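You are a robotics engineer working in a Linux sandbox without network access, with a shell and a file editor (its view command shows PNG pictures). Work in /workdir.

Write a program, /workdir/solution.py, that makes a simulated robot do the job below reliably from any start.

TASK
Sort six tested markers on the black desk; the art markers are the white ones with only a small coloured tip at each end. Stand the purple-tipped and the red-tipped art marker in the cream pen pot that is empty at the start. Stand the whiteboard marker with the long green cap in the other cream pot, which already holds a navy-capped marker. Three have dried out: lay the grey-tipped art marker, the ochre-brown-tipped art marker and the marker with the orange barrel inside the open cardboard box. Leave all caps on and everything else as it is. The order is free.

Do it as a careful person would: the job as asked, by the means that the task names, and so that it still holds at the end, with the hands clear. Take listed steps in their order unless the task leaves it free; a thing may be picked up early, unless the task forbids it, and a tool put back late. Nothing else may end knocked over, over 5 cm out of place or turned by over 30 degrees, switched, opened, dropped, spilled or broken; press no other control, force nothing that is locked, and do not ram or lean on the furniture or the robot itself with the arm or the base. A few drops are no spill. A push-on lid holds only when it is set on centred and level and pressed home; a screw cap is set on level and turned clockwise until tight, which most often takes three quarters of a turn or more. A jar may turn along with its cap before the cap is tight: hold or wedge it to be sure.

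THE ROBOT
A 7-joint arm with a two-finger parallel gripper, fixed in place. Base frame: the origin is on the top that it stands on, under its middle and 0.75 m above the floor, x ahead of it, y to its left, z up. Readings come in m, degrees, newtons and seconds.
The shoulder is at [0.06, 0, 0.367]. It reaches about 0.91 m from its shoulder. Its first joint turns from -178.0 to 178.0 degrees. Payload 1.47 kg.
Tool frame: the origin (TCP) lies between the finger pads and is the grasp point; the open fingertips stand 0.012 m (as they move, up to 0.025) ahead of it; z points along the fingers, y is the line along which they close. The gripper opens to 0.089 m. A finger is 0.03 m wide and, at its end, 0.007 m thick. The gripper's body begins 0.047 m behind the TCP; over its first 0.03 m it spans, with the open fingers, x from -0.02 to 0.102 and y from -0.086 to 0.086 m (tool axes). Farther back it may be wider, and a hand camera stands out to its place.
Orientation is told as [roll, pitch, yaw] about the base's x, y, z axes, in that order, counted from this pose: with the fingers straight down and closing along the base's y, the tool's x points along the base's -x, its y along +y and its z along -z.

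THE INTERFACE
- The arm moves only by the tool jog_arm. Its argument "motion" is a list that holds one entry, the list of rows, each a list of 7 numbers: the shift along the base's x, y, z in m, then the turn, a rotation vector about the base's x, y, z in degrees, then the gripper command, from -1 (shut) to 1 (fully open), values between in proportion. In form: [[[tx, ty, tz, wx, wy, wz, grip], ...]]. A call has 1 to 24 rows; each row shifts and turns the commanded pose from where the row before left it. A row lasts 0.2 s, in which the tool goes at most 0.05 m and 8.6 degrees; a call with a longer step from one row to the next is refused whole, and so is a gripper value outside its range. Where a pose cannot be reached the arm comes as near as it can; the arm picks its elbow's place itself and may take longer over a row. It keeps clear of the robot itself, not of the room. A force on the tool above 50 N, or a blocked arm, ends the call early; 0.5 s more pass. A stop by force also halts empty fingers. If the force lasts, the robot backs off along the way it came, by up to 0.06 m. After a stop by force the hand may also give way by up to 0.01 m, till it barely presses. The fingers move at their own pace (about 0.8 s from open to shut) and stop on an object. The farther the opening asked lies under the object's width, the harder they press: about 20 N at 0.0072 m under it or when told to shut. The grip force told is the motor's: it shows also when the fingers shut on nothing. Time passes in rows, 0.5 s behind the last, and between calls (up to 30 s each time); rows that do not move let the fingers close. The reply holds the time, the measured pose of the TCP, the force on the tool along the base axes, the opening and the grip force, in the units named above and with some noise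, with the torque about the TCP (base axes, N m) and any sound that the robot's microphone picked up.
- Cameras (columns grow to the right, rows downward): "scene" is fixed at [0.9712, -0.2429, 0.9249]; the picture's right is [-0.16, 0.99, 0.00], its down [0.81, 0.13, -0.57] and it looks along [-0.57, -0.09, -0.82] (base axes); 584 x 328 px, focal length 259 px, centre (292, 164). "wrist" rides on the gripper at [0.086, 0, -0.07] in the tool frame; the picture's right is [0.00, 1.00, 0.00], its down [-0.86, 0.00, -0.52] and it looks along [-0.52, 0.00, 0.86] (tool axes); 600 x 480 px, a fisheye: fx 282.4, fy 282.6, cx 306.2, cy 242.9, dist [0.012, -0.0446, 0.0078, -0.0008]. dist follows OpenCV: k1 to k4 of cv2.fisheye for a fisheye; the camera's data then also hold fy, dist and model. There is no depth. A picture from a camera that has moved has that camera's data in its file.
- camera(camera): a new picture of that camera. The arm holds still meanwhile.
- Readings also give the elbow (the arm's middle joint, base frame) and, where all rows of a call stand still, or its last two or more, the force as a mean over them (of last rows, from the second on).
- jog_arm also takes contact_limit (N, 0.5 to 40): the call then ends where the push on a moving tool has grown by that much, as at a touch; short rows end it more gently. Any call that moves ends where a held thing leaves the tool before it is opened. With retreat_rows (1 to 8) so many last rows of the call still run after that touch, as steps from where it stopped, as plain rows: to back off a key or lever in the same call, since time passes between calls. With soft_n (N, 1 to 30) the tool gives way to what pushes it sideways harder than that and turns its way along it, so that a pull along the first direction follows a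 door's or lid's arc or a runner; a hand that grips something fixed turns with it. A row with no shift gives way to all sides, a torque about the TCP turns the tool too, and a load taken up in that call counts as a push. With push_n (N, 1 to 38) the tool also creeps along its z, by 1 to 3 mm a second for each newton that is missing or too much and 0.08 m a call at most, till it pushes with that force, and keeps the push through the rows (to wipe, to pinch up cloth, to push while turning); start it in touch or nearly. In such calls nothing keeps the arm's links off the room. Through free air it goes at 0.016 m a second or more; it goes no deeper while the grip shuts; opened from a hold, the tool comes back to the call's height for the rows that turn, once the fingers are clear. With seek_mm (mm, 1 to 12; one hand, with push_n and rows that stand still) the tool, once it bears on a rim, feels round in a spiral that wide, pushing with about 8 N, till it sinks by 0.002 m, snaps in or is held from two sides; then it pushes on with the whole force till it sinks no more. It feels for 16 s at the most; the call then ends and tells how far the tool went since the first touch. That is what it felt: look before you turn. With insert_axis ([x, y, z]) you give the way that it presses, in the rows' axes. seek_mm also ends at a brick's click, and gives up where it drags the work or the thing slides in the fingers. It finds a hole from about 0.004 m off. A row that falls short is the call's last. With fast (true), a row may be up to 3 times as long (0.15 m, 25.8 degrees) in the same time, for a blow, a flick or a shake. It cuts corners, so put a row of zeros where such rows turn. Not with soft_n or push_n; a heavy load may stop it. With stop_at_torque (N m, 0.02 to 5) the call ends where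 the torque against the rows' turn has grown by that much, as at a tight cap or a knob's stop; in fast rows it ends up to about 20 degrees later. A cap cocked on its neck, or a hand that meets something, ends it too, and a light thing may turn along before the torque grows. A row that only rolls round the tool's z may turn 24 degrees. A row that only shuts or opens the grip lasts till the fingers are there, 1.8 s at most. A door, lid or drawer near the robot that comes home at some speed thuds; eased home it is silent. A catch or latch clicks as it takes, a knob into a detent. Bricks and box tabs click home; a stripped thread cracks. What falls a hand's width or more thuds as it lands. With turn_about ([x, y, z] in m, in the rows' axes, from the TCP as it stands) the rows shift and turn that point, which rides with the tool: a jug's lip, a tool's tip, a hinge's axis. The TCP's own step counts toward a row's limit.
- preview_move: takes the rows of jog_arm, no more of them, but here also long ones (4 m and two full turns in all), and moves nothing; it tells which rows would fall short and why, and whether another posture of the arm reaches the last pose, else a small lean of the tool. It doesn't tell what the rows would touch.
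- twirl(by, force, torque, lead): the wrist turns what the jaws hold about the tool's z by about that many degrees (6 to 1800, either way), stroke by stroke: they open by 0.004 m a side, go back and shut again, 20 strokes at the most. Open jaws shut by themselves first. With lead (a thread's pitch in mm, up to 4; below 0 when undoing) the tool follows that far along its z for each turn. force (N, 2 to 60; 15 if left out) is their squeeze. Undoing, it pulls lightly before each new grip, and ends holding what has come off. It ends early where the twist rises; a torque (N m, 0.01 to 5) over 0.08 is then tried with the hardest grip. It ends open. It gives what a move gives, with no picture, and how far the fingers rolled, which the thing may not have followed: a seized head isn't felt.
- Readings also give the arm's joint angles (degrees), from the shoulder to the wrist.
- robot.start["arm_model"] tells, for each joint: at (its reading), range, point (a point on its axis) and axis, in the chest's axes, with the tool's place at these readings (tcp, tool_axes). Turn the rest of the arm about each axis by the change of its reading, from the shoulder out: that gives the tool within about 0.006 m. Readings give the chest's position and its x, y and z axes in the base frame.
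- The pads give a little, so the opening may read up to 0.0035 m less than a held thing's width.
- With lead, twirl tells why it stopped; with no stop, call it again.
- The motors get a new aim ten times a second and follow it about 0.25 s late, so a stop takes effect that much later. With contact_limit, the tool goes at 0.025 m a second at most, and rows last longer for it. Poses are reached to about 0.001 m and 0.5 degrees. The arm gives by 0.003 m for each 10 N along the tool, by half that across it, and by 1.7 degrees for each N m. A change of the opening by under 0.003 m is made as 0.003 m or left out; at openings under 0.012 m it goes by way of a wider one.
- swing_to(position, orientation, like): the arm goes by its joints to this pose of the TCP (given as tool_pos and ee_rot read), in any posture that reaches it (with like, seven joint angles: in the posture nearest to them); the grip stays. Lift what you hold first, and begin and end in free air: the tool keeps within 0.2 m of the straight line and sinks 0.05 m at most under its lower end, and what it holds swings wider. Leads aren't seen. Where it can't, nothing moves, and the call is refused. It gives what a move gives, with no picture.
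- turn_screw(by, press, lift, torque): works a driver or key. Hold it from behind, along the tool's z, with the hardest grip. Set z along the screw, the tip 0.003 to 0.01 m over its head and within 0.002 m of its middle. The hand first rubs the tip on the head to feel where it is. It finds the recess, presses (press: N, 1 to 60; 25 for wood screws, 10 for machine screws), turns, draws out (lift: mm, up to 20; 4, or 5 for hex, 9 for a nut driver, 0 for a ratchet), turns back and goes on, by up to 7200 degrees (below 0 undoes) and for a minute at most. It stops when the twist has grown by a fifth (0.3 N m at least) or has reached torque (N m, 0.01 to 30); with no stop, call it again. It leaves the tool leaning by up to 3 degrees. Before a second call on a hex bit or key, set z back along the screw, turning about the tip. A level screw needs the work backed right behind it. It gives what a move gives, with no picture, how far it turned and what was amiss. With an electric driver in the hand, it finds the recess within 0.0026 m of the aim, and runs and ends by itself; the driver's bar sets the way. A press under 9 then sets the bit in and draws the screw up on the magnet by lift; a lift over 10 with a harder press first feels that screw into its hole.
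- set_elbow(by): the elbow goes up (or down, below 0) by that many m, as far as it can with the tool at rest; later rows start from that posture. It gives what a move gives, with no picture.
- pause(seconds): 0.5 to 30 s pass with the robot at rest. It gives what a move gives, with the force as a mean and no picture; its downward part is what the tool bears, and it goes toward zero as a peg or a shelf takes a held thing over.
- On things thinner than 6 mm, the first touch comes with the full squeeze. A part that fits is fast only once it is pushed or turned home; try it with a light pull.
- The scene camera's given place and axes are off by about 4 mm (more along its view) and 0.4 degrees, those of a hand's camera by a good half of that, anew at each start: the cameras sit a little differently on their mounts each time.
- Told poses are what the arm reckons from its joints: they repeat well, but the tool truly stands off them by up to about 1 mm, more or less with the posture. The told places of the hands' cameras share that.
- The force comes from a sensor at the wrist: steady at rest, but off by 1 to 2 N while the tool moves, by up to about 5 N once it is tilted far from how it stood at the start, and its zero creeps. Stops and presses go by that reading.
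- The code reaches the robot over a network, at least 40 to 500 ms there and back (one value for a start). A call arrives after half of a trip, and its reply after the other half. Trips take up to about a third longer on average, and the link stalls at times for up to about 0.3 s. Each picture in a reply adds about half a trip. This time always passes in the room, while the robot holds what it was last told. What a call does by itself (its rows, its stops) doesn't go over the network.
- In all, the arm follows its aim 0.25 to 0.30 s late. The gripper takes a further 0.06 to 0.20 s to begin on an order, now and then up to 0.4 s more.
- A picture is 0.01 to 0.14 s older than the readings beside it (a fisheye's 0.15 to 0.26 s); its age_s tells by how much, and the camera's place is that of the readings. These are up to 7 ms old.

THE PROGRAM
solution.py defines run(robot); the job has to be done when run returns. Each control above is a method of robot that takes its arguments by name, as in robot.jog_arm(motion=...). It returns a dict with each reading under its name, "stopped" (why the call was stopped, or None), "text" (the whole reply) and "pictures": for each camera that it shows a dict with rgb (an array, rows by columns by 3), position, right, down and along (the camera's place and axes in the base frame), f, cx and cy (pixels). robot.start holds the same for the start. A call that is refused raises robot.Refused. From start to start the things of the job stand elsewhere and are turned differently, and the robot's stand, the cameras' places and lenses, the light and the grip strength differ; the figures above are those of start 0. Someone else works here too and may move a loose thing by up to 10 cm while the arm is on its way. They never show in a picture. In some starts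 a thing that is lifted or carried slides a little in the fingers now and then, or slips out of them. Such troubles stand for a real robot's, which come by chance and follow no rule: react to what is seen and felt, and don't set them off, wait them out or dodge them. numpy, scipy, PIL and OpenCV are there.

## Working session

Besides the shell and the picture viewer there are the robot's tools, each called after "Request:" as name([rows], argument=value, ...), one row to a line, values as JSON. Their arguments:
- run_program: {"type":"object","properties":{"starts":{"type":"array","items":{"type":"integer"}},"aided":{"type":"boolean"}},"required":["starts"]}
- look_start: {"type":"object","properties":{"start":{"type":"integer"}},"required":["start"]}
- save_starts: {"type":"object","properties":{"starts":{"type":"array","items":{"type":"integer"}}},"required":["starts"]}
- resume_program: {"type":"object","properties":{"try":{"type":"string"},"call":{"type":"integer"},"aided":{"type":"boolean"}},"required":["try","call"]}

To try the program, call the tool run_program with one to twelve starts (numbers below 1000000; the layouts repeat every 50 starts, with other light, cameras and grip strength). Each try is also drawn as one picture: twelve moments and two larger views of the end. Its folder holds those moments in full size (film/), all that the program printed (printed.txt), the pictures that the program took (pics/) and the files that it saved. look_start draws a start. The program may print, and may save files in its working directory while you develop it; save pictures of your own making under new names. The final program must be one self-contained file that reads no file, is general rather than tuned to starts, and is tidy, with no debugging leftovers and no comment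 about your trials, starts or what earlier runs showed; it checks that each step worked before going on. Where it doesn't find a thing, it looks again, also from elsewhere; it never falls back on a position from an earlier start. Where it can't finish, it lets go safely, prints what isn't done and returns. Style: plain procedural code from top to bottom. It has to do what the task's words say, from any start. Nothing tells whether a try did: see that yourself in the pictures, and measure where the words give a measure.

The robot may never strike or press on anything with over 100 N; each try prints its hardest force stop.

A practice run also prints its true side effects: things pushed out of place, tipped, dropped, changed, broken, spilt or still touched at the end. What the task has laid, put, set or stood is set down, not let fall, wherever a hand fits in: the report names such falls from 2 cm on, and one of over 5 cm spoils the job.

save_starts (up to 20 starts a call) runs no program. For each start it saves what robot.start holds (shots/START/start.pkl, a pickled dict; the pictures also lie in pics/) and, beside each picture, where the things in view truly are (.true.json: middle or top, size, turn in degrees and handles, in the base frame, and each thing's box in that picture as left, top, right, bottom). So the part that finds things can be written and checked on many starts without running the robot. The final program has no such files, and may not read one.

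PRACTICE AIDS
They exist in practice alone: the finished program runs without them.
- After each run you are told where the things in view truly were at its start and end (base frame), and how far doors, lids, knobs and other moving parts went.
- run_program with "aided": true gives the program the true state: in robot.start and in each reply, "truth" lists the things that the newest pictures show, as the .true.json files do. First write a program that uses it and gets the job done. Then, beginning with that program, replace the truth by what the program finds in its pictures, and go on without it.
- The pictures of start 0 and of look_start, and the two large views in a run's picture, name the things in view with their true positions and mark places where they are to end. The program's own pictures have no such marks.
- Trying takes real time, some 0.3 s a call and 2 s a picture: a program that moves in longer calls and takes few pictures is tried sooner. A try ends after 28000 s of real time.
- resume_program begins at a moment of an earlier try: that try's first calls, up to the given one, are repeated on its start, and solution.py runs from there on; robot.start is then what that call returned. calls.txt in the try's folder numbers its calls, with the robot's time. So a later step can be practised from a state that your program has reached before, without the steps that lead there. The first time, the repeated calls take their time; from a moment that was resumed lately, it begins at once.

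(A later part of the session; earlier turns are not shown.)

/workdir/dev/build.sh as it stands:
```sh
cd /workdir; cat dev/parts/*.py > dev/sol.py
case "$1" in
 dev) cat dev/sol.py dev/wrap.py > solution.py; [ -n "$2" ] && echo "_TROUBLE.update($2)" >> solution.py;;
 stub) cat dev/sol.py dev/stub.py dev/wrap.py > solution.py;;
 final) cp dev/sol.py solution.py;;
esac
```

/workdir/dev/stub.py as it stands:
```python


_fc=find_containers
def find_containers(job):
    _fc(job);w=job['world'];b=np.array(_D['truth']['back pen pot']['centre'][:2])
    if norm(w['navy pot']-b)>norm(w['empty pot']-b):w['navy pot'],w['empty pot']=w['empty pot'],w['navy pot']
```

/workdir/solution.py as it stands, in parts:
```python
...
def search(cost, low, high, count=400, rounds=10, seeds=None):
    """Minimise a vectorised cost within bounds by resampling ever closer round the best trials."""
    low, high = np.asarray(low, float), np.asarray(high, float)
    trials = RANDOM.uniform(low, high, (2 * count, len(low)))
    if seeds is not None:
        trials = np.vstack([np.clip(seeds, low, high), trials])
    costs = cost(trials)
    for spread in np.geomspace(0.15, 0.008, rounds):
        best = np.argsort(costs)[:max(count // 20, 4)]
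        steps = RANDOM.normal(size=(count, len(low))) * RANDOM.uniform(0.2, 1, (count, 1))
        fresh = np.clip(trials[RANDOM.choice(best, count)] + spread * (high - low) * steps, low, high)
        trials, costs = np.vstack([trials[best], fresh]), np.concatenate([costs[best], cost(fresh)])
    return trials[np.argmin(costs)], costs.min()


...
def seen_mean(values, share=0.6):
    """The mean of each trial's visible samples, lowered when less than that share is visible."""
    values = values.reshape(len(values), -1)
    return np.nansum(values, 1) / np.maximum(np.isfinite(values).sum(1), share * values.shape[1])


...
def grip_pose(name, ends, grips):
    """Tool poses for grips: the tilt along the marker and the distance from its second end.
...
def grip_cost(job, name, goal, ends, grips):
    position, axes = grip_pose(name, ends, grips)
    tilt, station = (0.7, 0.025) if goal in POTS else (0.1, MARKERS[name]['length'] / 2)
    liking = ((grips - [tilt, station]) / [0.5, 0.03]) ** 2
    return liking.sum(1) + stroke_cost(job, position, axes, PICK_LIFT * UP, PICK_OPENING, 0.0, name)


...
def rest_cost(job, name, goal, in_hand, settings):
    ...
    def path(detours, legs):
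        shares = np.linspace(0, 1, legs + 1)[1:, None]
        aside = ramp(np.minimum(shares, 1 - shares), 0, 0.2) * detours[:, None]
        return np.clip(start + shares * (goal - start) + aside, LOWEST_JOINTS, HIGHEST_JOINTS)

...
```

```bash
cd /workdir; sed -i "s/each trial's/each candidate's/; s/the best trials/the best guesses/; s/\btrials\b/guesses/g" dev/parts/*.py; sh dev/build.sh final; grep -n -i "trial" solution.py; awk 'length>120' solution.py; python dev/unused.py; grep -n '"""\|#' solution.py | grep -v "^[0-9]*:# ---" | cut -c1-135 | sed -n 1,400p | awk -F: '{ $1=""; print }' | sed 's/^ *//' | head -130 | cut -c1-120 | wc -l
```

```text
            return grip_cost(job, name, goal, ends, guesses[:, :2]) + rest_cost(job, name, goal, in_hand, guesses[:, 2:])
unused top ['run']
twice []
outside undefined {'excesses'}
jog undefined {'options'}
move undefined {'options'}
104
```

```bash
cd /workdir; python - <<'E'
import sys; sys.path.insert(0,'dev'); from ed import sub
sub('4','''            position, axes = grip_pose(name, ends, guesses[:, :2])
            in_hand = (ends - position[:, None]) @ axes
            return grip_cost(job, name, goal, ends, guesses[:, :2]) + rest_cost(job, name, goal, in_hand, guesses[:, 2:])
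''','''            grips, settings = guesses[:, :2], guesses[:, 2:]
            position, axes = grip_pose(name, ends, grips)
            in_hand = (ends - position[:, None]) @ axes
            return grip_cost(job, name, goal, ends, grips) + rest_cost(job, name, goal, in_hand, settings)
''')
E
sh dev/build.sh final; awk 'length>120' solution.py; python dev/unused.py | head -2; rm -rf dev/parts_v4; cp -r dev/parts dev/parts_v4; cp solution.py dev/final_v4.py; tail -22 solution.py; md5sum solution.py
```

```text
unused top ['run']
twice []
        return job['setbacks'][name] // 2, name != 'orange', distance

    left = [name for name in GOALS if name not in job['inside'] and job['setbacks'][name] < 7]
    return min(left, key=rank, default=None)


def run(robot):
    """Find everything, sort the markers one by one, lift the hand clear and report what is left undone."""
    job = {'robot': robot, 'reading': robot.start, 'white': white_of(robot.start['pictures']['wrist']),
           'world': {}, 'loose': set(), 'inside': {}, 'picked at': {}, 'setbacks': dict.fromkeys(GOALS, 0),
           'held': None, 'opening': WIDE_OPEN}
    if find_containers(job):
        find_markers(job, GOALS, survey_places(job))
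        update_fence(job)
        while name := next_marker(job):
            if name not in job['loose'] or not sort_marker(job, name):
                job['setbacks'][name] += 1 if find_again(job, name) else 3
    position, axes = tool_pose(job)
    move(job, position + 0.08 * UP, axes)
    for name in GOALS:
        if name not in job['inside']:
            print(f'Not done: the {name} marker was not seen in the {GOALS[name]}.')
3e11351b6f9e5239e59cf6af04496aef  solution.py
```

Request:
run_program(starts=[1002,1008,1009,1015,1018,1023,1025,1028,1039,1010])

```text
start 1002: the program ran to its end; ended at 482 s after 240 calls; force stops 0; side effects: none; picture: runs/023_start1002/film.png
truly, at the start (base frame, m): purple-tipped art marker middle [0.64, 0.07, 0.007], turned 0.0 degrees; front pen pot middle [0.86, 0.247, 0.057], turned 159.0 degrees; green-capped Fernsteep whiteboard marker middle [0.73, 0.082, 0.008], turned 0.0 degrees; back pen pot middle [0.807, 0.378, 0.057], turned 20.0 degrees; brown-tipped art marker middle [0.82, 0.03, 0.007], turned 0.0 degrees; cardboard box top [0.283, 0.102, 0.003], turned 137.0 degrees; orange permanent marker middle [0.56, 0.082, 0.008], turned 0.0 degrees; grey-tipped art marker middle [0.89, 0.03, 0.007], turned 0.0 degrees; red-tipped art marker middle [0.69, -0.06, 0.007], turned 90.0 degrees
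truly, at the end (base frame, m): purple-tipped art marker middle [0.874, 0.256, 0.079], turned -67.0 degrees; front pen pot middle [0.86, 0.247, 0.057], turned 159.0 degrees; green-capped Fernsteep whiteboard marker middle [0.793, 0.383, 0.074], turned 121.0 degrees; back pen pot middle [0.807, 0.378, 0.057], turned 20.0 degrees; brown-tipped art marker middle [0.297, 0.115, 0.011], turned -131.0 degrees; cardboard box top [0.281, 0.101, 0.003], turned 137.0 degrees; orange permanent marker middle [0.26, 0.081, 0.012], turned -136.0 degrees; grey-tipped art marker middle [0.278, 0.089, 0.011], turned 47.0 degrees; red-tipped art marker middle [0.85, 0.248, 0.079], turned -70.0 degrees; fine end cap middle [0.343, 0.076, 0.011], turned -131.0 degrees; chisel end cap middle [0.322, 0.048, 0.011], turned -133.0 degrees; marker cap middle [0.303, 0.037, 0.012], turned -136.0 degrees; cardboard box middle [0.281, 0.101, 0.023], turned 137.0 degrees; fine end cap middle [0.235, 0.131, 0.011], turned 47.0 degrees; chisel end cap middle [0.252, 0.154, 0.011], turned 49.0 degrees; paper sheet middle [0.548, 0.278, 0.001], its own corners [[0.4, 0.173, 0.0], [0.697, 0.174, 0.002], [0.696, 0.383, 0.002], [0.399, 0.383, 0.001]], 100% lying open

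start 1008: the program ran to its end; ended at 466 s after 239 calls; force stops 0; side effects: none; picture: runs/023_start1008/film.png
truly, at the start (base frame, m): purple-tipped art marker middle [0.64, 0.07, 0.007], turned 0.0 degrees; front pen pot middle [0.881, 0.217, 0.057], turned 47.0 degrees; green-capped Fernsteep whiteboard marker middle [0.73, 0.082, 0.008], turned 0.0 degrees; back pen pot middle [0.807, 0.378, 0.057], turned 20.0 degrees; brown-tipped art marker middle [0.82, 0.03, 0.007], turned 0.0 degrees; cardboard box top [0.277, -0.067, 0.003], turned -16.0 degrees; orange permanent marker middle [0.56, 0.082, 0.008], turned 0.0 degrees; grey-tipped art marker middle [0.89, 0.03, 0.007], turned 0.0 degrees; red-tipped art marker middle [0.69, -0.06, 0.007], turned 90.0 degrees; cardboard box middle [0.277, -0.067, 0.023], turned -16.0 degrees
truly, at the end (base frame, m): purple-tipped art marker middle [0.886, 0.215, 0.079], turned -64.0 degrees; front pen pot middle [0.881, 0.217, 0.057], turned 47.0 degrees; green-capped Fernsteep whiteboard marker middle [0.805, 0.376, 0.064], turned -64.0 degrees; back pen pot middle [0.808, 0.378, 0.057], turned 20.0 degrees; brown-tipped art marker middle [0.274, -0.087, 0.011], turned 72.0 degrees; cardboard box top [0.277, -0.066, 0.003], turned -15.0 degrees; orange permanent marker middle [0.285, -0.031, 0.012], turned -104.0 degrees; grey-tipped art marker middle [0.278, -0.064, 0.011], turned -106.0 degrees; red-tipped art marker middle [0.867, 0.226, 0.079], turned -81.0 degrees; chisel end cap middle [0.331, -0.105, 0.011], turned -108.0 degrees; fine end cap middle [0.336, -0.08, 0.011], turned -106.0 degrees; cardboard box middle [0.277, -0.066, 0.023], turned -15.0 degrees; marker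 cap middle [0.344, -0.046, 0.012], turned -104.0 degrees; fine end cap middle [0.217, -0.069, 0.011], turned 72.0 degrees; chisel end cap middle [0.22, -0.047, 0.011], turned 74.0 degrees

start 1009: the program ran to its end; ended at 569 s after 250 calls; force stops 0; side effects: none; picture: runs/023_start1009/film.png
truly, at the start (base frame, m): purple-tipped art marker middle [0.64, 0.07, 0.007], turned 0.0 degrees; front pen pot middle [0.848, 0.242, 0.057], turned -162.0 degrees; green-capped Fernsteep whiteboard marker middle [0.73, 0.082, 0.008], turned 0.0 degrees; back pen pot middle [0.807, 0.378, 0.057], turned 20.0 degrees; brown-tipped art marker middle [0.82, 0.03, 0.007], turned 0.0 degrees; cardboard box top [0.256, 0.066, 0.003], turned -66.0 degrees; orange permanent marker middle [0.56, 0.082, 0.008], turned 0.0 degrees; grey-tipped art marker middle [0.89, 0.03, 0.007], turned 0.0 degrees; red-tipped art marker middle [0.69, -0.06, 0.007], turned 90.0 degrees; black-capped Inkwold whiteboard marker middle [0.367, 0.446, 0.008], turned 4.0 degrees; navy-capped Dolmiska whiteboard marker middle [0.385, 0.448, 0.008], turned 4.0 degrees; marker cap middle [0.363, 0.497, 0.008], turned 4.0 degrees; chisel end cap middle [0.438, 0.4, 0.007], turned -176.0 degrees; marker cap middle [0.381, 0.505, 0.008], turned 4.0 degrees; teal-tipped art marker middle [0.433, 0.46, 0.007], turned 4.0 degrees; chisel end cap middle [0.454, 0.4, 0.007], turned -176.0 degrees
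truly, at the end (base frame, m): purple-tipped art marker middle [0.859, 0.245, 0.079], turned -80.0 degrees; front pen pot middle [0.848, 0.242, 0.057], turned -162.0 degrees; green-capped Fernsteep whiteboard marker middle [0.807, 0.387, 0.074], turned 125.0 degrees; back pen pot middle [0.807, 0.378, 0.057], turned 20.0 degrees; brown-tipped art marker middle [0.272, 0.075, 0.011], turned 28.0 degrees; cardboard box top [0.258, 0.067, 0.003], turned -65.0 degrees; orange permanent marker middle [0.223, 0.051, 0.012], turned -152.0 degrees; grey-tipped art marker middle [0.246, 0.066, 0.011], turned -153.0 degrees; red-tipped art marker middle [0.836, 0.239, 0.079], turned -74.0 degrees; chisel end cap middle [0.299, 0.022, 0.011], turned -152.0 degrees; fine end cap middle [0.274, 0.012, 0.011], turned -153.0 degrees; cardboard box middle [0.258, 0.067, 0.023], turned -65.0 degrees; marker cap middle [0.251, -0.003, 0.012], turned -153.0 degrees; fine end cap middle [0.244, 0.129, 0.011], turned 28.0 degrees; chisel end cap middle [0.219, 0.119, 0.011], turned 27.0 degrees; spare paper sheet middle [0.55, 0.275, 0.0], its own corners [[0.4, 0.173, 0.0], [0.697, 0.168, 0.0], [0.701, 0.378, 0.0], [0.404, 0.383, 0.0]], 100% lying open

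start 1015: the program ran to its end; ended at 476 s after 247 calls; force stops 0; side effects: none; picture: runs/023_start1015/film.png
truly, at the start (base frame, m): purple-tipped art marker middle [0.64, 0.07, 0.007], turned 0.0 degrees; front pen pot middle [0.84, 0.213, 0.057], turned -114.0 degrees; green-capped Fernsteep whiteboard marker middle [0.73, 0.082, 0.008], turned 0.0 degrees; back pen pot middle [0.807, 0.378, 0.057], turned 20.0 degrees; brown-tipped art marker middle [0.82, 0.03, 0.007], turned 0.0 degrees; cardboard box top [0.23, 0.011, 0.003], turned 19.0 degrees; orange permanent marker middle [0.56, 0.082, 0.008], turned 0.0 degrees; grey-tipped art marker middle [0.89, 0.03, 0.007], turned 0.0 degrees; red-tipped art marker middle [0.69, -0.06, 0.007], turned 90.0 degrees; paper sheet middle [0.548, 0.278, 0.001], its own corners [[0.4, 0.173, 0.0], [0.697, 0.174, 0.002], [0.696, 0.383, 0.002], [0.399, 0.383, 0.001]], 100% lying open; spare paper sheet middle [0.55, 0.275, 0.0], its own corners [[0.4, 0.173, 0.0], [0.697, 0.168, 0.0], [0.701, 0.378, 0.0], [0.404, 0.383, 0.0]], 100% lying open; marker cap middle [0.56, 0.143, 0.008], turned 0.0 degrees; chisel end cap middle [0.486, 0.401, 0.007], turned -177.0 degrees; chisel end cap middle [0.454, 0.4, 0.007], turned -176.0 degrees; chisel end cap middle [0.502, 0.401, 0.007], turned -178.0 degrees; chisel end cap middle [0.438, 0.4, 0.007], turned -176.0 degrees
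truly, at the end (base frame, m): purple-tipped art marker middle [0.852, 0.209, 0.079], turned -72.0 degrees; front pen pot middle [0.84, 0.213, 0.057], turned -114.0 degrees; green-capped Fernsteep whiteboard marker middle [0.811, 0.363, 0.07], turned 101.0 degrees; back pen pot middle [0.808, 0.377, 0.057], turned 20.0 degrees; brown-tipped art marker middle [0.24, -0.014, 0.011], turned 112.0 degrees; cardboard box top [0.229, 0.011, 0.003], turned 20.0 degrees; orange permanent marker middle [0.217, 0.037, 0.012], turned -67.0 degrees; grey-tipped art marker middle [0.226, 0.019, 0.011], turned -68.0 degrees; red-tipped art marker middle [0.824, 0.216, 0.079], turned -80.0 degrees; fine end cap middle [0.282, 0.041, 0.011], turned -68.0 degrees; marker cap middle [0.273, 0.061, 0.012], turned -67.0 degrees; chisel end cap middle [0.296, 0.008, 0.011], turned -68.0 degrees; cardboard box middle [0.229, 0.011, 0.023], turned 20.0 degrees; chisel end cap middle [0.17, -0.003, 0.011], turned 112.0 degrees; fine end cap middle [0.184, -0.036, 0.011], turned 112.0 degrees; paper sheet middle [0.548, 0.278, 0.001], its own corners [[0.4, 0.173, 0.0], [0.697, 0.174, 0.002], [0.696, 0.383, 0.002], [0.399, 0.383, 0.001]], 100% lying open

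start 1018: the program ran to its end; ended at 434 s after 238 calls; force stops 0; side effects: none; picture: runs/023_start1018/film.png
truly, at the start (base frame, m): purple-tipped art marker middle [0.64, 0.07, 0.007], turned 0.0 degrees; front pen pot middle [0.861, 0.237, 0.057], turned 166.0 degrees; green-capped Fernsteep whiteboard marker middle [0.73, 0.082, 0.008], turned 0.0 degrees; back pen pot middle [0.807, 0.378, 0.057], turned 20.0 degrees; brown-tipped art marker middle [0.82, 0.03, 0.007], turned 0.0 degrees; cardboard box top [0.23, 0.053, 0.003], turned -154.0 degrees; orange permanent marker middle [0.56, 0.082, 0.008], turned 0.0 degrees; grey-tipped art marker middle [0.89, 0.03, 0.007], turned 0.0 degrees; red-tipped art marker middle [0.69, -0.06, 0.007], turned 90.0 degrees; cardboard box middle [0.23, 0.053, 0.023], turned -154.0 degrees
truly, at the end (base frame, m): purple-tipped art marker middle [0.876, 0.239, 0.079], turned -71.0 degrees; front pen pot middle [0.861, 0.237, 0.057], turned 166.0 degrees; green-capped Fernsteep whiteboard marker middle [0.804, 0.38, 0.065], turned -69.0 degrees; back pen pot middle [0.808, 0.378, 0.057], turned 20.0 degrees; brown-tipped art marker middle [0.247, 0.021, 0.011], turned -62.0 degrees; cardboard box top [0.231, 0.052, 0.003], turned -154.0 degrees; orange permanent marker middle [0.222, 0.073, 0.012], turned -62.0 degrees; grey-tipped art marker middle [0.231, 0.048, 0.011], turned 118.0 degrees; red-tipped art marker middle [0.848, 0.24, 0.079], turned -78.0 degrees; marker cap middle [0.275, 0.102, 0.012], turned -62.0 degrees; chisel end cap middle [0.284, 0.076, 0.011], turned -62.0 degrees; cardboard box middle [0.231, 0.052, 0.023], turned -154.0 degrees; fine end cap middle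 [0.3, 0.049, 0.011], turned -62.0 degrees; fine end cap middle [0.177, 0.02, 0.011], turned 118.0 degrees; chisel end cap middle [0.194, -0.008, 0.011], turned 118.0 degrees; paper sheet middle [0.548, 0.278, 0.001], its own corners [[0.4, 0.173, 0.0], [0.697, 0.174, 0.002], [0.696, 0.383, 0.002], [0.399, 0.383, 0.001]], 100% lying open

start 1023: the program ran to its end; ended at 534 s after 251 calls; force stops 0; side effects: none; picture: runs/023_start1023/film.png
truly, at the start (base frame, m): purple-tipped art marker middle [0.64, 0.07, 0.007], turned 0.0 degrees; front pen pot middle [0.838, 0.24, 0.057], turned 64.0 degrees; green-capped Fernsteep whiteboard marker middle [0.73, 0.082, 0.008], turned 0.0 degrees; back pen pot middle [0.807, 0.378, 0.057], turned 20.0 degrees; brown-tipped art marker middle [0.82, 0.03, 0.007], turned 0.0 degrees; cardboard box top [0.238, 0.028, 0.003], turned -70.0 degrees; orange permanent marker middle [0.56, 0.082, 0.008], turned 0.0 degrees; grey-tipped art marker middle [0.89, 0.03, 0.007], turned 0.0 degrees; red-tipped art marker middle [0.69, -0.06, 0.007], turned 90.0 degrees; marker cap middle [0.56, 0.143, 0.008], turned 0.0 degrees; cardboard box middle [0.238, 0.028, 0.023], turned -70.0 degrees; fine end cap middle [0.64, 0.13, 0.007], turned 0.0 degrees; chisel end cap middle [0.64, 0.01, 0.007], turned 180.0 degrees; fine end cap middle [0.63, -0.06, 0.007], turned 90.0 degrees; spare paper sheet middle [0.55, 0.275, 0.0], its own corners [[0.4, 0.173, 0.0], [0.697, 0.168, 0.0], [0.701, 0.378, 0.0], [0.404, 0.383, 0.0]], 100% lying open; paper sheet middle [0.548, 0.278, 0.001], its own corners [[0.4, 0.173, 0.0], [0.697, 0.174, 0.002], [0.696, 0.383, 0.002], [0.399, 0.383, 0.001]], 100% lying open
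truly, at the end (base frame, m): purple-tipped art marker middle [0.851, 0.248, 0.079], turned -77.0 degrees; front pen pot middle [0.838, 0.24, 0.057], turned 64.0 degrees; green-capped Fernsteep whiteboard marker middle [0.806, 0.38, 0.073], turned 122.0 degrees; back pen pot middle [0.808, 0.378, 0.057], turned 20.0 degrees; brown-tipped art marker middle [0.253, 0.041, 0.011], turned 24.0 degrees; cardboard box top [0.242, 0.029, 0.003], turned -68.0 degrees; orange permanent marker middle [0.213, 0.02, 0.012], turned -157.0 degrees; grey-tipped art marker middle [0.231, 0.023, 0.011], turned -160.0 degrees; red-tipped art marker middle [0.823, 0.229, 0.079], turned -64.0 degrees; chisel end cap middle [0.277, -0.014, 0.011], turned -156.0 degrees; cardboard box middle [0.242, 0.029, 0.023], turned -68.0 degrees; fine end cap middle [0.252, -0.033, 0.011], turned -160.0 degrees; marker cap middle [0.237, -0.036, 0.012], turned -157.0 degrees; fine end cap middle [0.229, 0.096, 0.011], turned 24.0 degrees; chisel end cap middle [0.21, 0.08, 0.011], turned 20.0 degrees; spare paper sheet middle [0.55, 0.275, 0.0], its own corners [[0.4, 0.173, 0.0], [0.697, 0.168, 0.0], [0.701, 0.378, 0.0], [0.404, 0.383, 0.0]], 100% lying open

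start 1025: the program ran to its end; ended at 521 s after 236 calls; force stops 0; side effects: none; picture: runs/023_start1025/film.png
truly, at the start (base frame, m): purple-tipped art marker middle [0.64, 0.07, 0.007], turned 0.0 degrees; front pen pot middle [0.912, 0.182, 0.057], turned 24.0 degrees; green-capped Fernsteep whiteboard marker middle [0.73, 0.082, 0.008], turned 0.0 degrees; back pen pot middle [0.807, 0.378, 0.057], turned 20.0 degrees; brown-tipped art marker middle [0.82, 0.03, 0.007], turned 0.0 degrees; cardboard box top [0.304, 0.053, 0.003], turned -79.0 degrees; orange permanent marker middle [0.56, 0.082, 0.008], turned 0.0 degrees; grey-tipped art marker middle [0.89, 0.03, 0.007], turned 0.0 degrees; red-tipped art marker middle [0.69, -0.06, 0.007], turned 90.0 degrees; chisel end cap middle [0.438, 0.4, 0.007], turned -176.0 degrees; chisel end cap middle [0.454, 0.4, 0.007], turned -176.0 degrees; chisel end cap middle [0.486, 0.401, 0.007], turned -177.0 degrees; chisel end cap middle [0.502, 0.401, 0.007], turned -178.0 degrees; chisel end cap middle [0.518, 0.401, 0.007], turned -178.0 degrees; navy-capped Dolmiska whiteboard marker middle [0.385, 0.448, 0.008], turned 4.0 degrees; paper sheet middle [0.548, 0.278, 0.001], its own corners [[0.4, 0.173, 0.0], [0.697, 0.174, 0.002], [0.696, 0.383, 0.002], [0.399, 0.383, 0.001]], 100% lying open
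truly, at the end (base frame, m): purple-tipped art marker middle [0.925, 0.179, 0.079], turned -75.0 degrees; front pen pot middle [0.912, 0.182, 0.057], turned 24.0 degrees; green-capped Fernsteep whiteboard marker middle [0.811, 0.363, 0.071], turned 124.0 degrees; back pen pot middle [0.808, 0.377, 0.057], turned 20.0 degrees; brown-tipped art marker middle [0.329, 0.056, 0.011], turned 10.0 degrees; cardboard box top [0.304, 0.053, 0.003], turned -80.0 degrees; orange permanent marker middle [0.276, 0.045, 0.012], turned 7.0 degrees; grey-tipped art marker middle [0.301, 0.045, 0.011], turned 11.0 degrees; red-tipped art marker middle [0.899, 0.185, 0.079], turned -81.0 degrees; chisel end cap middle [0.34, -0.003, 0.011], turned -170.0 degrees; chisel end cap middle [0.312, -0.014, 0.011], turned -169.0 degrees; cardboard box middle [0.304, 0.053, 0.023], turned -80.0 degrees; fine end cap middle [0.289, 0.104, 0.011], turned 11.0 degrees; fine end cap middle [0.319, 0.115, 0.011], turned 10.0 degrees; marker cap middle [0.269, 0.105, 0.012], turned 7.0 degrees; spare paper sheet middle [0.55, 0.275, 0.0], its own corners [[0.4, 0.173, 0.0], [0.697, 0.168, 0.0], [0.701, 0.378, 0.0], [0.404, 0.383, 0.0]], 100% lying open

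start 1028: the program ran to its end; ended at 482 s after 254 calls; force stops 0; side effects: none; picture: runs/023_start1028/film.png
truly, at the start (base frame, m): purple-tipped art marker middle [0.64, 0.07, 0.007], turned 0.0 degrees; front pen pot middle [0.842, 0.23, 0.057], turned 7.0 degrees; green-capped Fernsteep whiteboard marker middle [0.73, 0.082, 0.008], turned 0.0 degrees; back pen pot middle [0.807, 0.378, 0.057], turned 20.0 degrees; brown-tipped art marker middle [0.82, 0.03, 0.007], turned 0.0 degrees; cardboard box top [0.267, -0.052, 0.003], turned -17.0 degrees; orange permanent marker middle [0.56, 0.082, 0.008], turned 0.0 degrees; grey-tipped art marker middle [0.89, 0.03, 0.007], turned 0.0 degrees; red-tipped art marker middle [0.69, -0.06, 0.007], turned 90.0 degrees; cardboard box middle [0.267, -0.052, 0.023], turned -17.0 degrees; marker cap middle [0.56, 0.143, 0.008], turned 0.0 degrees
truly, at the end (base frame, m): purple-tipped art marker middle [0.849, 0.213, 0.079], turned -69.0 degrees; front pen pot middle [0.842, 0.23, 0.057], turned 7.0 degrees; back pen pot middle [0.808, 0.377, 0.057], turned 20.0 degrees; brown-tipped art marker middle [0.275, -0.033, 0.011], turned -106.0 degrees; cardboard box top [0.267, -0.055, 0.003], turned -18.0 degrees; orange permanent marker middle [0.251, -0.077, 0.012], turned -110.0 degrees; grey-tipped art marker middle [0.27, -0.052, 0.011], turned 73.0 degrees; red-tipped art marker middle [0.833, 0.241, 0.079], turned -78.0 degrees; fine end cap middle [0.333, -0.049, 0.011], turned -106.0 degrees; chisel end cap middle [0.328, -0.069, 0.011], turned -107.0 degrees; cardboard box middle [0.267, -0.055, 0.023], turned -18.0 degrees; marker cap middle [0.308, -0.098, 0.012],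 turned -110.0 degrees; chisel end cap middle [0.218, -0.016, 0.011], turned 74.0 degrees; fine end cap middle [0.213, -0.033, 0.011], turned 73.0 degrees

start 1039: the program ran to its end; ended at 370 s after 204 calls; force stops 0; side effects: none; picture: runs/023_start1039/film.png
truly, at the start (base frame, m): purple-tipped art marker middle [0.51, 0.23, 0.007], turned 180.0 degrees; front pen pot middle [0.292, 0.068, 0.057], turned 159.0 degrees; green-capped Fernsteep whiteboard marker middle [0.42, 0.217, 0.008], turned 180.0 degrees; back pen pot middle [0.342, -0.078, 0.057], turned -160.0 degrees; brown-tipped art marker middle [0.33, 0.27, 0.007], turned 180.0 degrees; cardboard box top [0.812, 0.33, 0.003], turned 178.0 degrees; orange permanent marker middle [0.59, 0.217, 0.008], turned 180.0 degrees; grey-tipped art marker middle [0.26, 0.27, 0.007], turned 180.0 degrees; red-tipped art marker middle [0.46, 0.36, 0.007], turned -90.0 degrees; chisel end cap middle [0.4, 0.36, 0.007], turned 90.0 degrees; chisel end cap middle [0.33, 0.33, 0.007], turned 0.0 degrees; chisel end cap middle [0.26, 0.33, 0.007], turned 0.0 degrees; fine end cap middle [0.52, 0.36, 0.007], turned -90.0 degrees
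truly, at the end (base frame, m): purple-tipped art marker middle [0.295, 0.071, 0.08], turned -72.0 degrees; front pen pot middle [0.292, 0.068, 0.057], turned 159.0 degrees; green-capped Fernsteep whiteboard marker middle [0.342, -0.066, 0.061], turned 130.0 degrees; back pen pot middle [0.342, -0.078, 0.057], turned -160.0 degrees; brown-tipped art marker middle [0.812, 0.335, 0.011], turned -90.0 degrees; cardboard box top [0.814, 0.33, 0.003], turned 178.0 degrees; orange permanent marker middle [0.812, 0.351, 0.012], turned -90.0 degrees; grey-tipped art marker middle [0.81, 0.308, 0.011], turned -93.0 degrees; red-tipped art marker middle [0.292, 0.051, 0.079], turned 55.0 degrees; chisel end cap middle [0.295, 0.071, 0.14], turned 108.0 degrees; fine end cap middle [0.292, 0.051, 0.14], turned 55.0 degrees; marker cap middle [0.317, -0.06, 0.108], turned 130.0 degrees; marker cap middle [0.319, -0.103, 0.118], turned -180.0 degrees; navy-capped Dolmiska whiteboard marker middle [0.327, -0.078, 0.066], turned -180.0 degrees; chisel end cap middle [0.504, -0.101, 0.007], turned 1.0 degrees; chisel end cap middle [0.52, -0.1, 0.007], turned 1.0 degrees

start 1010: the program ran to its end; ended at 423 s after 223 calls; force stops 0; side effects: none; picture: runs/023_start1010/film.png
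truly, at the start (base frame, m): purple-tipped art marker middle [0.54, 0.07, 0.007], turned 0.0 degrees; front pen pot middle [0.817, 0.221, 0.057], turned 135.0 degrees; green-capped Fernsteep whiteboard marker middle [0.63, 0.082, 0.008], turned 0.0 degrees; back pen pot middle [0.707, 0.378, 0.057], turned 20.0 degrees; brown-tipped art marker middle [0.72, 0.03, 0.007], turned 0.0 degrees; cardboard box top [0.319, -0.031, 0.003], turned -23.0 degrees; orange permanent marker middle [0.46, 0.082, 0.008], turned 0.0 degrees; grey-tipped art marker middle [0.79, 0.03, 0.007], turned 0.0 degrees; red-tipped art marker middle [0.59, -0.06, 0.007], turned 90.0 degrees; cardboard box middle [0.319, -0.031, 0.023], turned -23.0 degrees; marker cap middle [0.46, 0.143, 0.008], turned 0.0 degrees; chisel end cap middle [0.54, 0.01, 0.007], turned 180.0 degrees
truly, at the end (base frame, m): purple-tipped art marker middle [0.829, 0.222, 0.079], turned -77.0 degrees; front pen pot middle [0.817, 0.221, 0.057], turned 135.0 degrees; green-capped Fernsteep whiteboard marker middle [0.697, 0.391, 0.065], turned 10.0 degrees; back pen pot middle [0.707, 0.378, 0.057], turned 20.0 degrees; brown-tipped art marker middle [0.321, -0.017, 0.011], turned 67.0 degrees; cardboard box top [0.321, -0.029, 0.003], turned -22.0 degrees; orange permanent marker middle [0.306, -0.049, 0.012], turned -114.0 degrees; grey-tipped art marker middle [0.312, -0.035, 0.011], turned -114.0 degrees; red-tipped art marker middle [0.798, 0.224, 0.079], turned -82.0 degrees; marker cap middle [0.361, -0.074, 0.012], turned -114.0 degrees; fine end cap middle [0.367, -0.06, 0.011], turned -114.0 degrees; chisel end cap middle [0.376, -0.04, 0.011], turned -113.0 degrees; cardboard box middle [0.321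, -0.029, 0.023], turned -22.0 degrees; chisel end cap middle [0.258, -0.01, 0.011], turned 66.0 degrees; fine end cap middle [0.265, 0.007, 0.011], turned 67.0 degrees; spare paper sheet middle [0.45, 0.275, 0.0], its own corners [[0.3, 0.173, 0.0], [0.597, 0.168, 0.0], [0.601, 0.378, 0.0], [0.304, 0.383, 0.0]], 100% lying open
```

```bash
cd /workdir; md5sum solution.py; wc -l solution.py; ls; ls runs 2>/dev/null | tail -30
```

```text
3e11351b6f9e5239e59cf6af04496aef  solution.py
1366 solution.py
dev
pics
runs
shots
solution.py
start0
trace.txt
view
021_start305
021_start313
021_start329
021_start331
021_start332
021_start333
021_start334
021_start335
021_start336
021_start337
022_start300
022_start306
022_start311
022_start314
022_start317
022_start324
022_start327
022_start330
022_start338
022_start381
023_start1002
023_start1008
023_start1009
023_start1010
023_start1015
023_start1018
023_start1023
023_start1025
023_start1028
023_start1039
```

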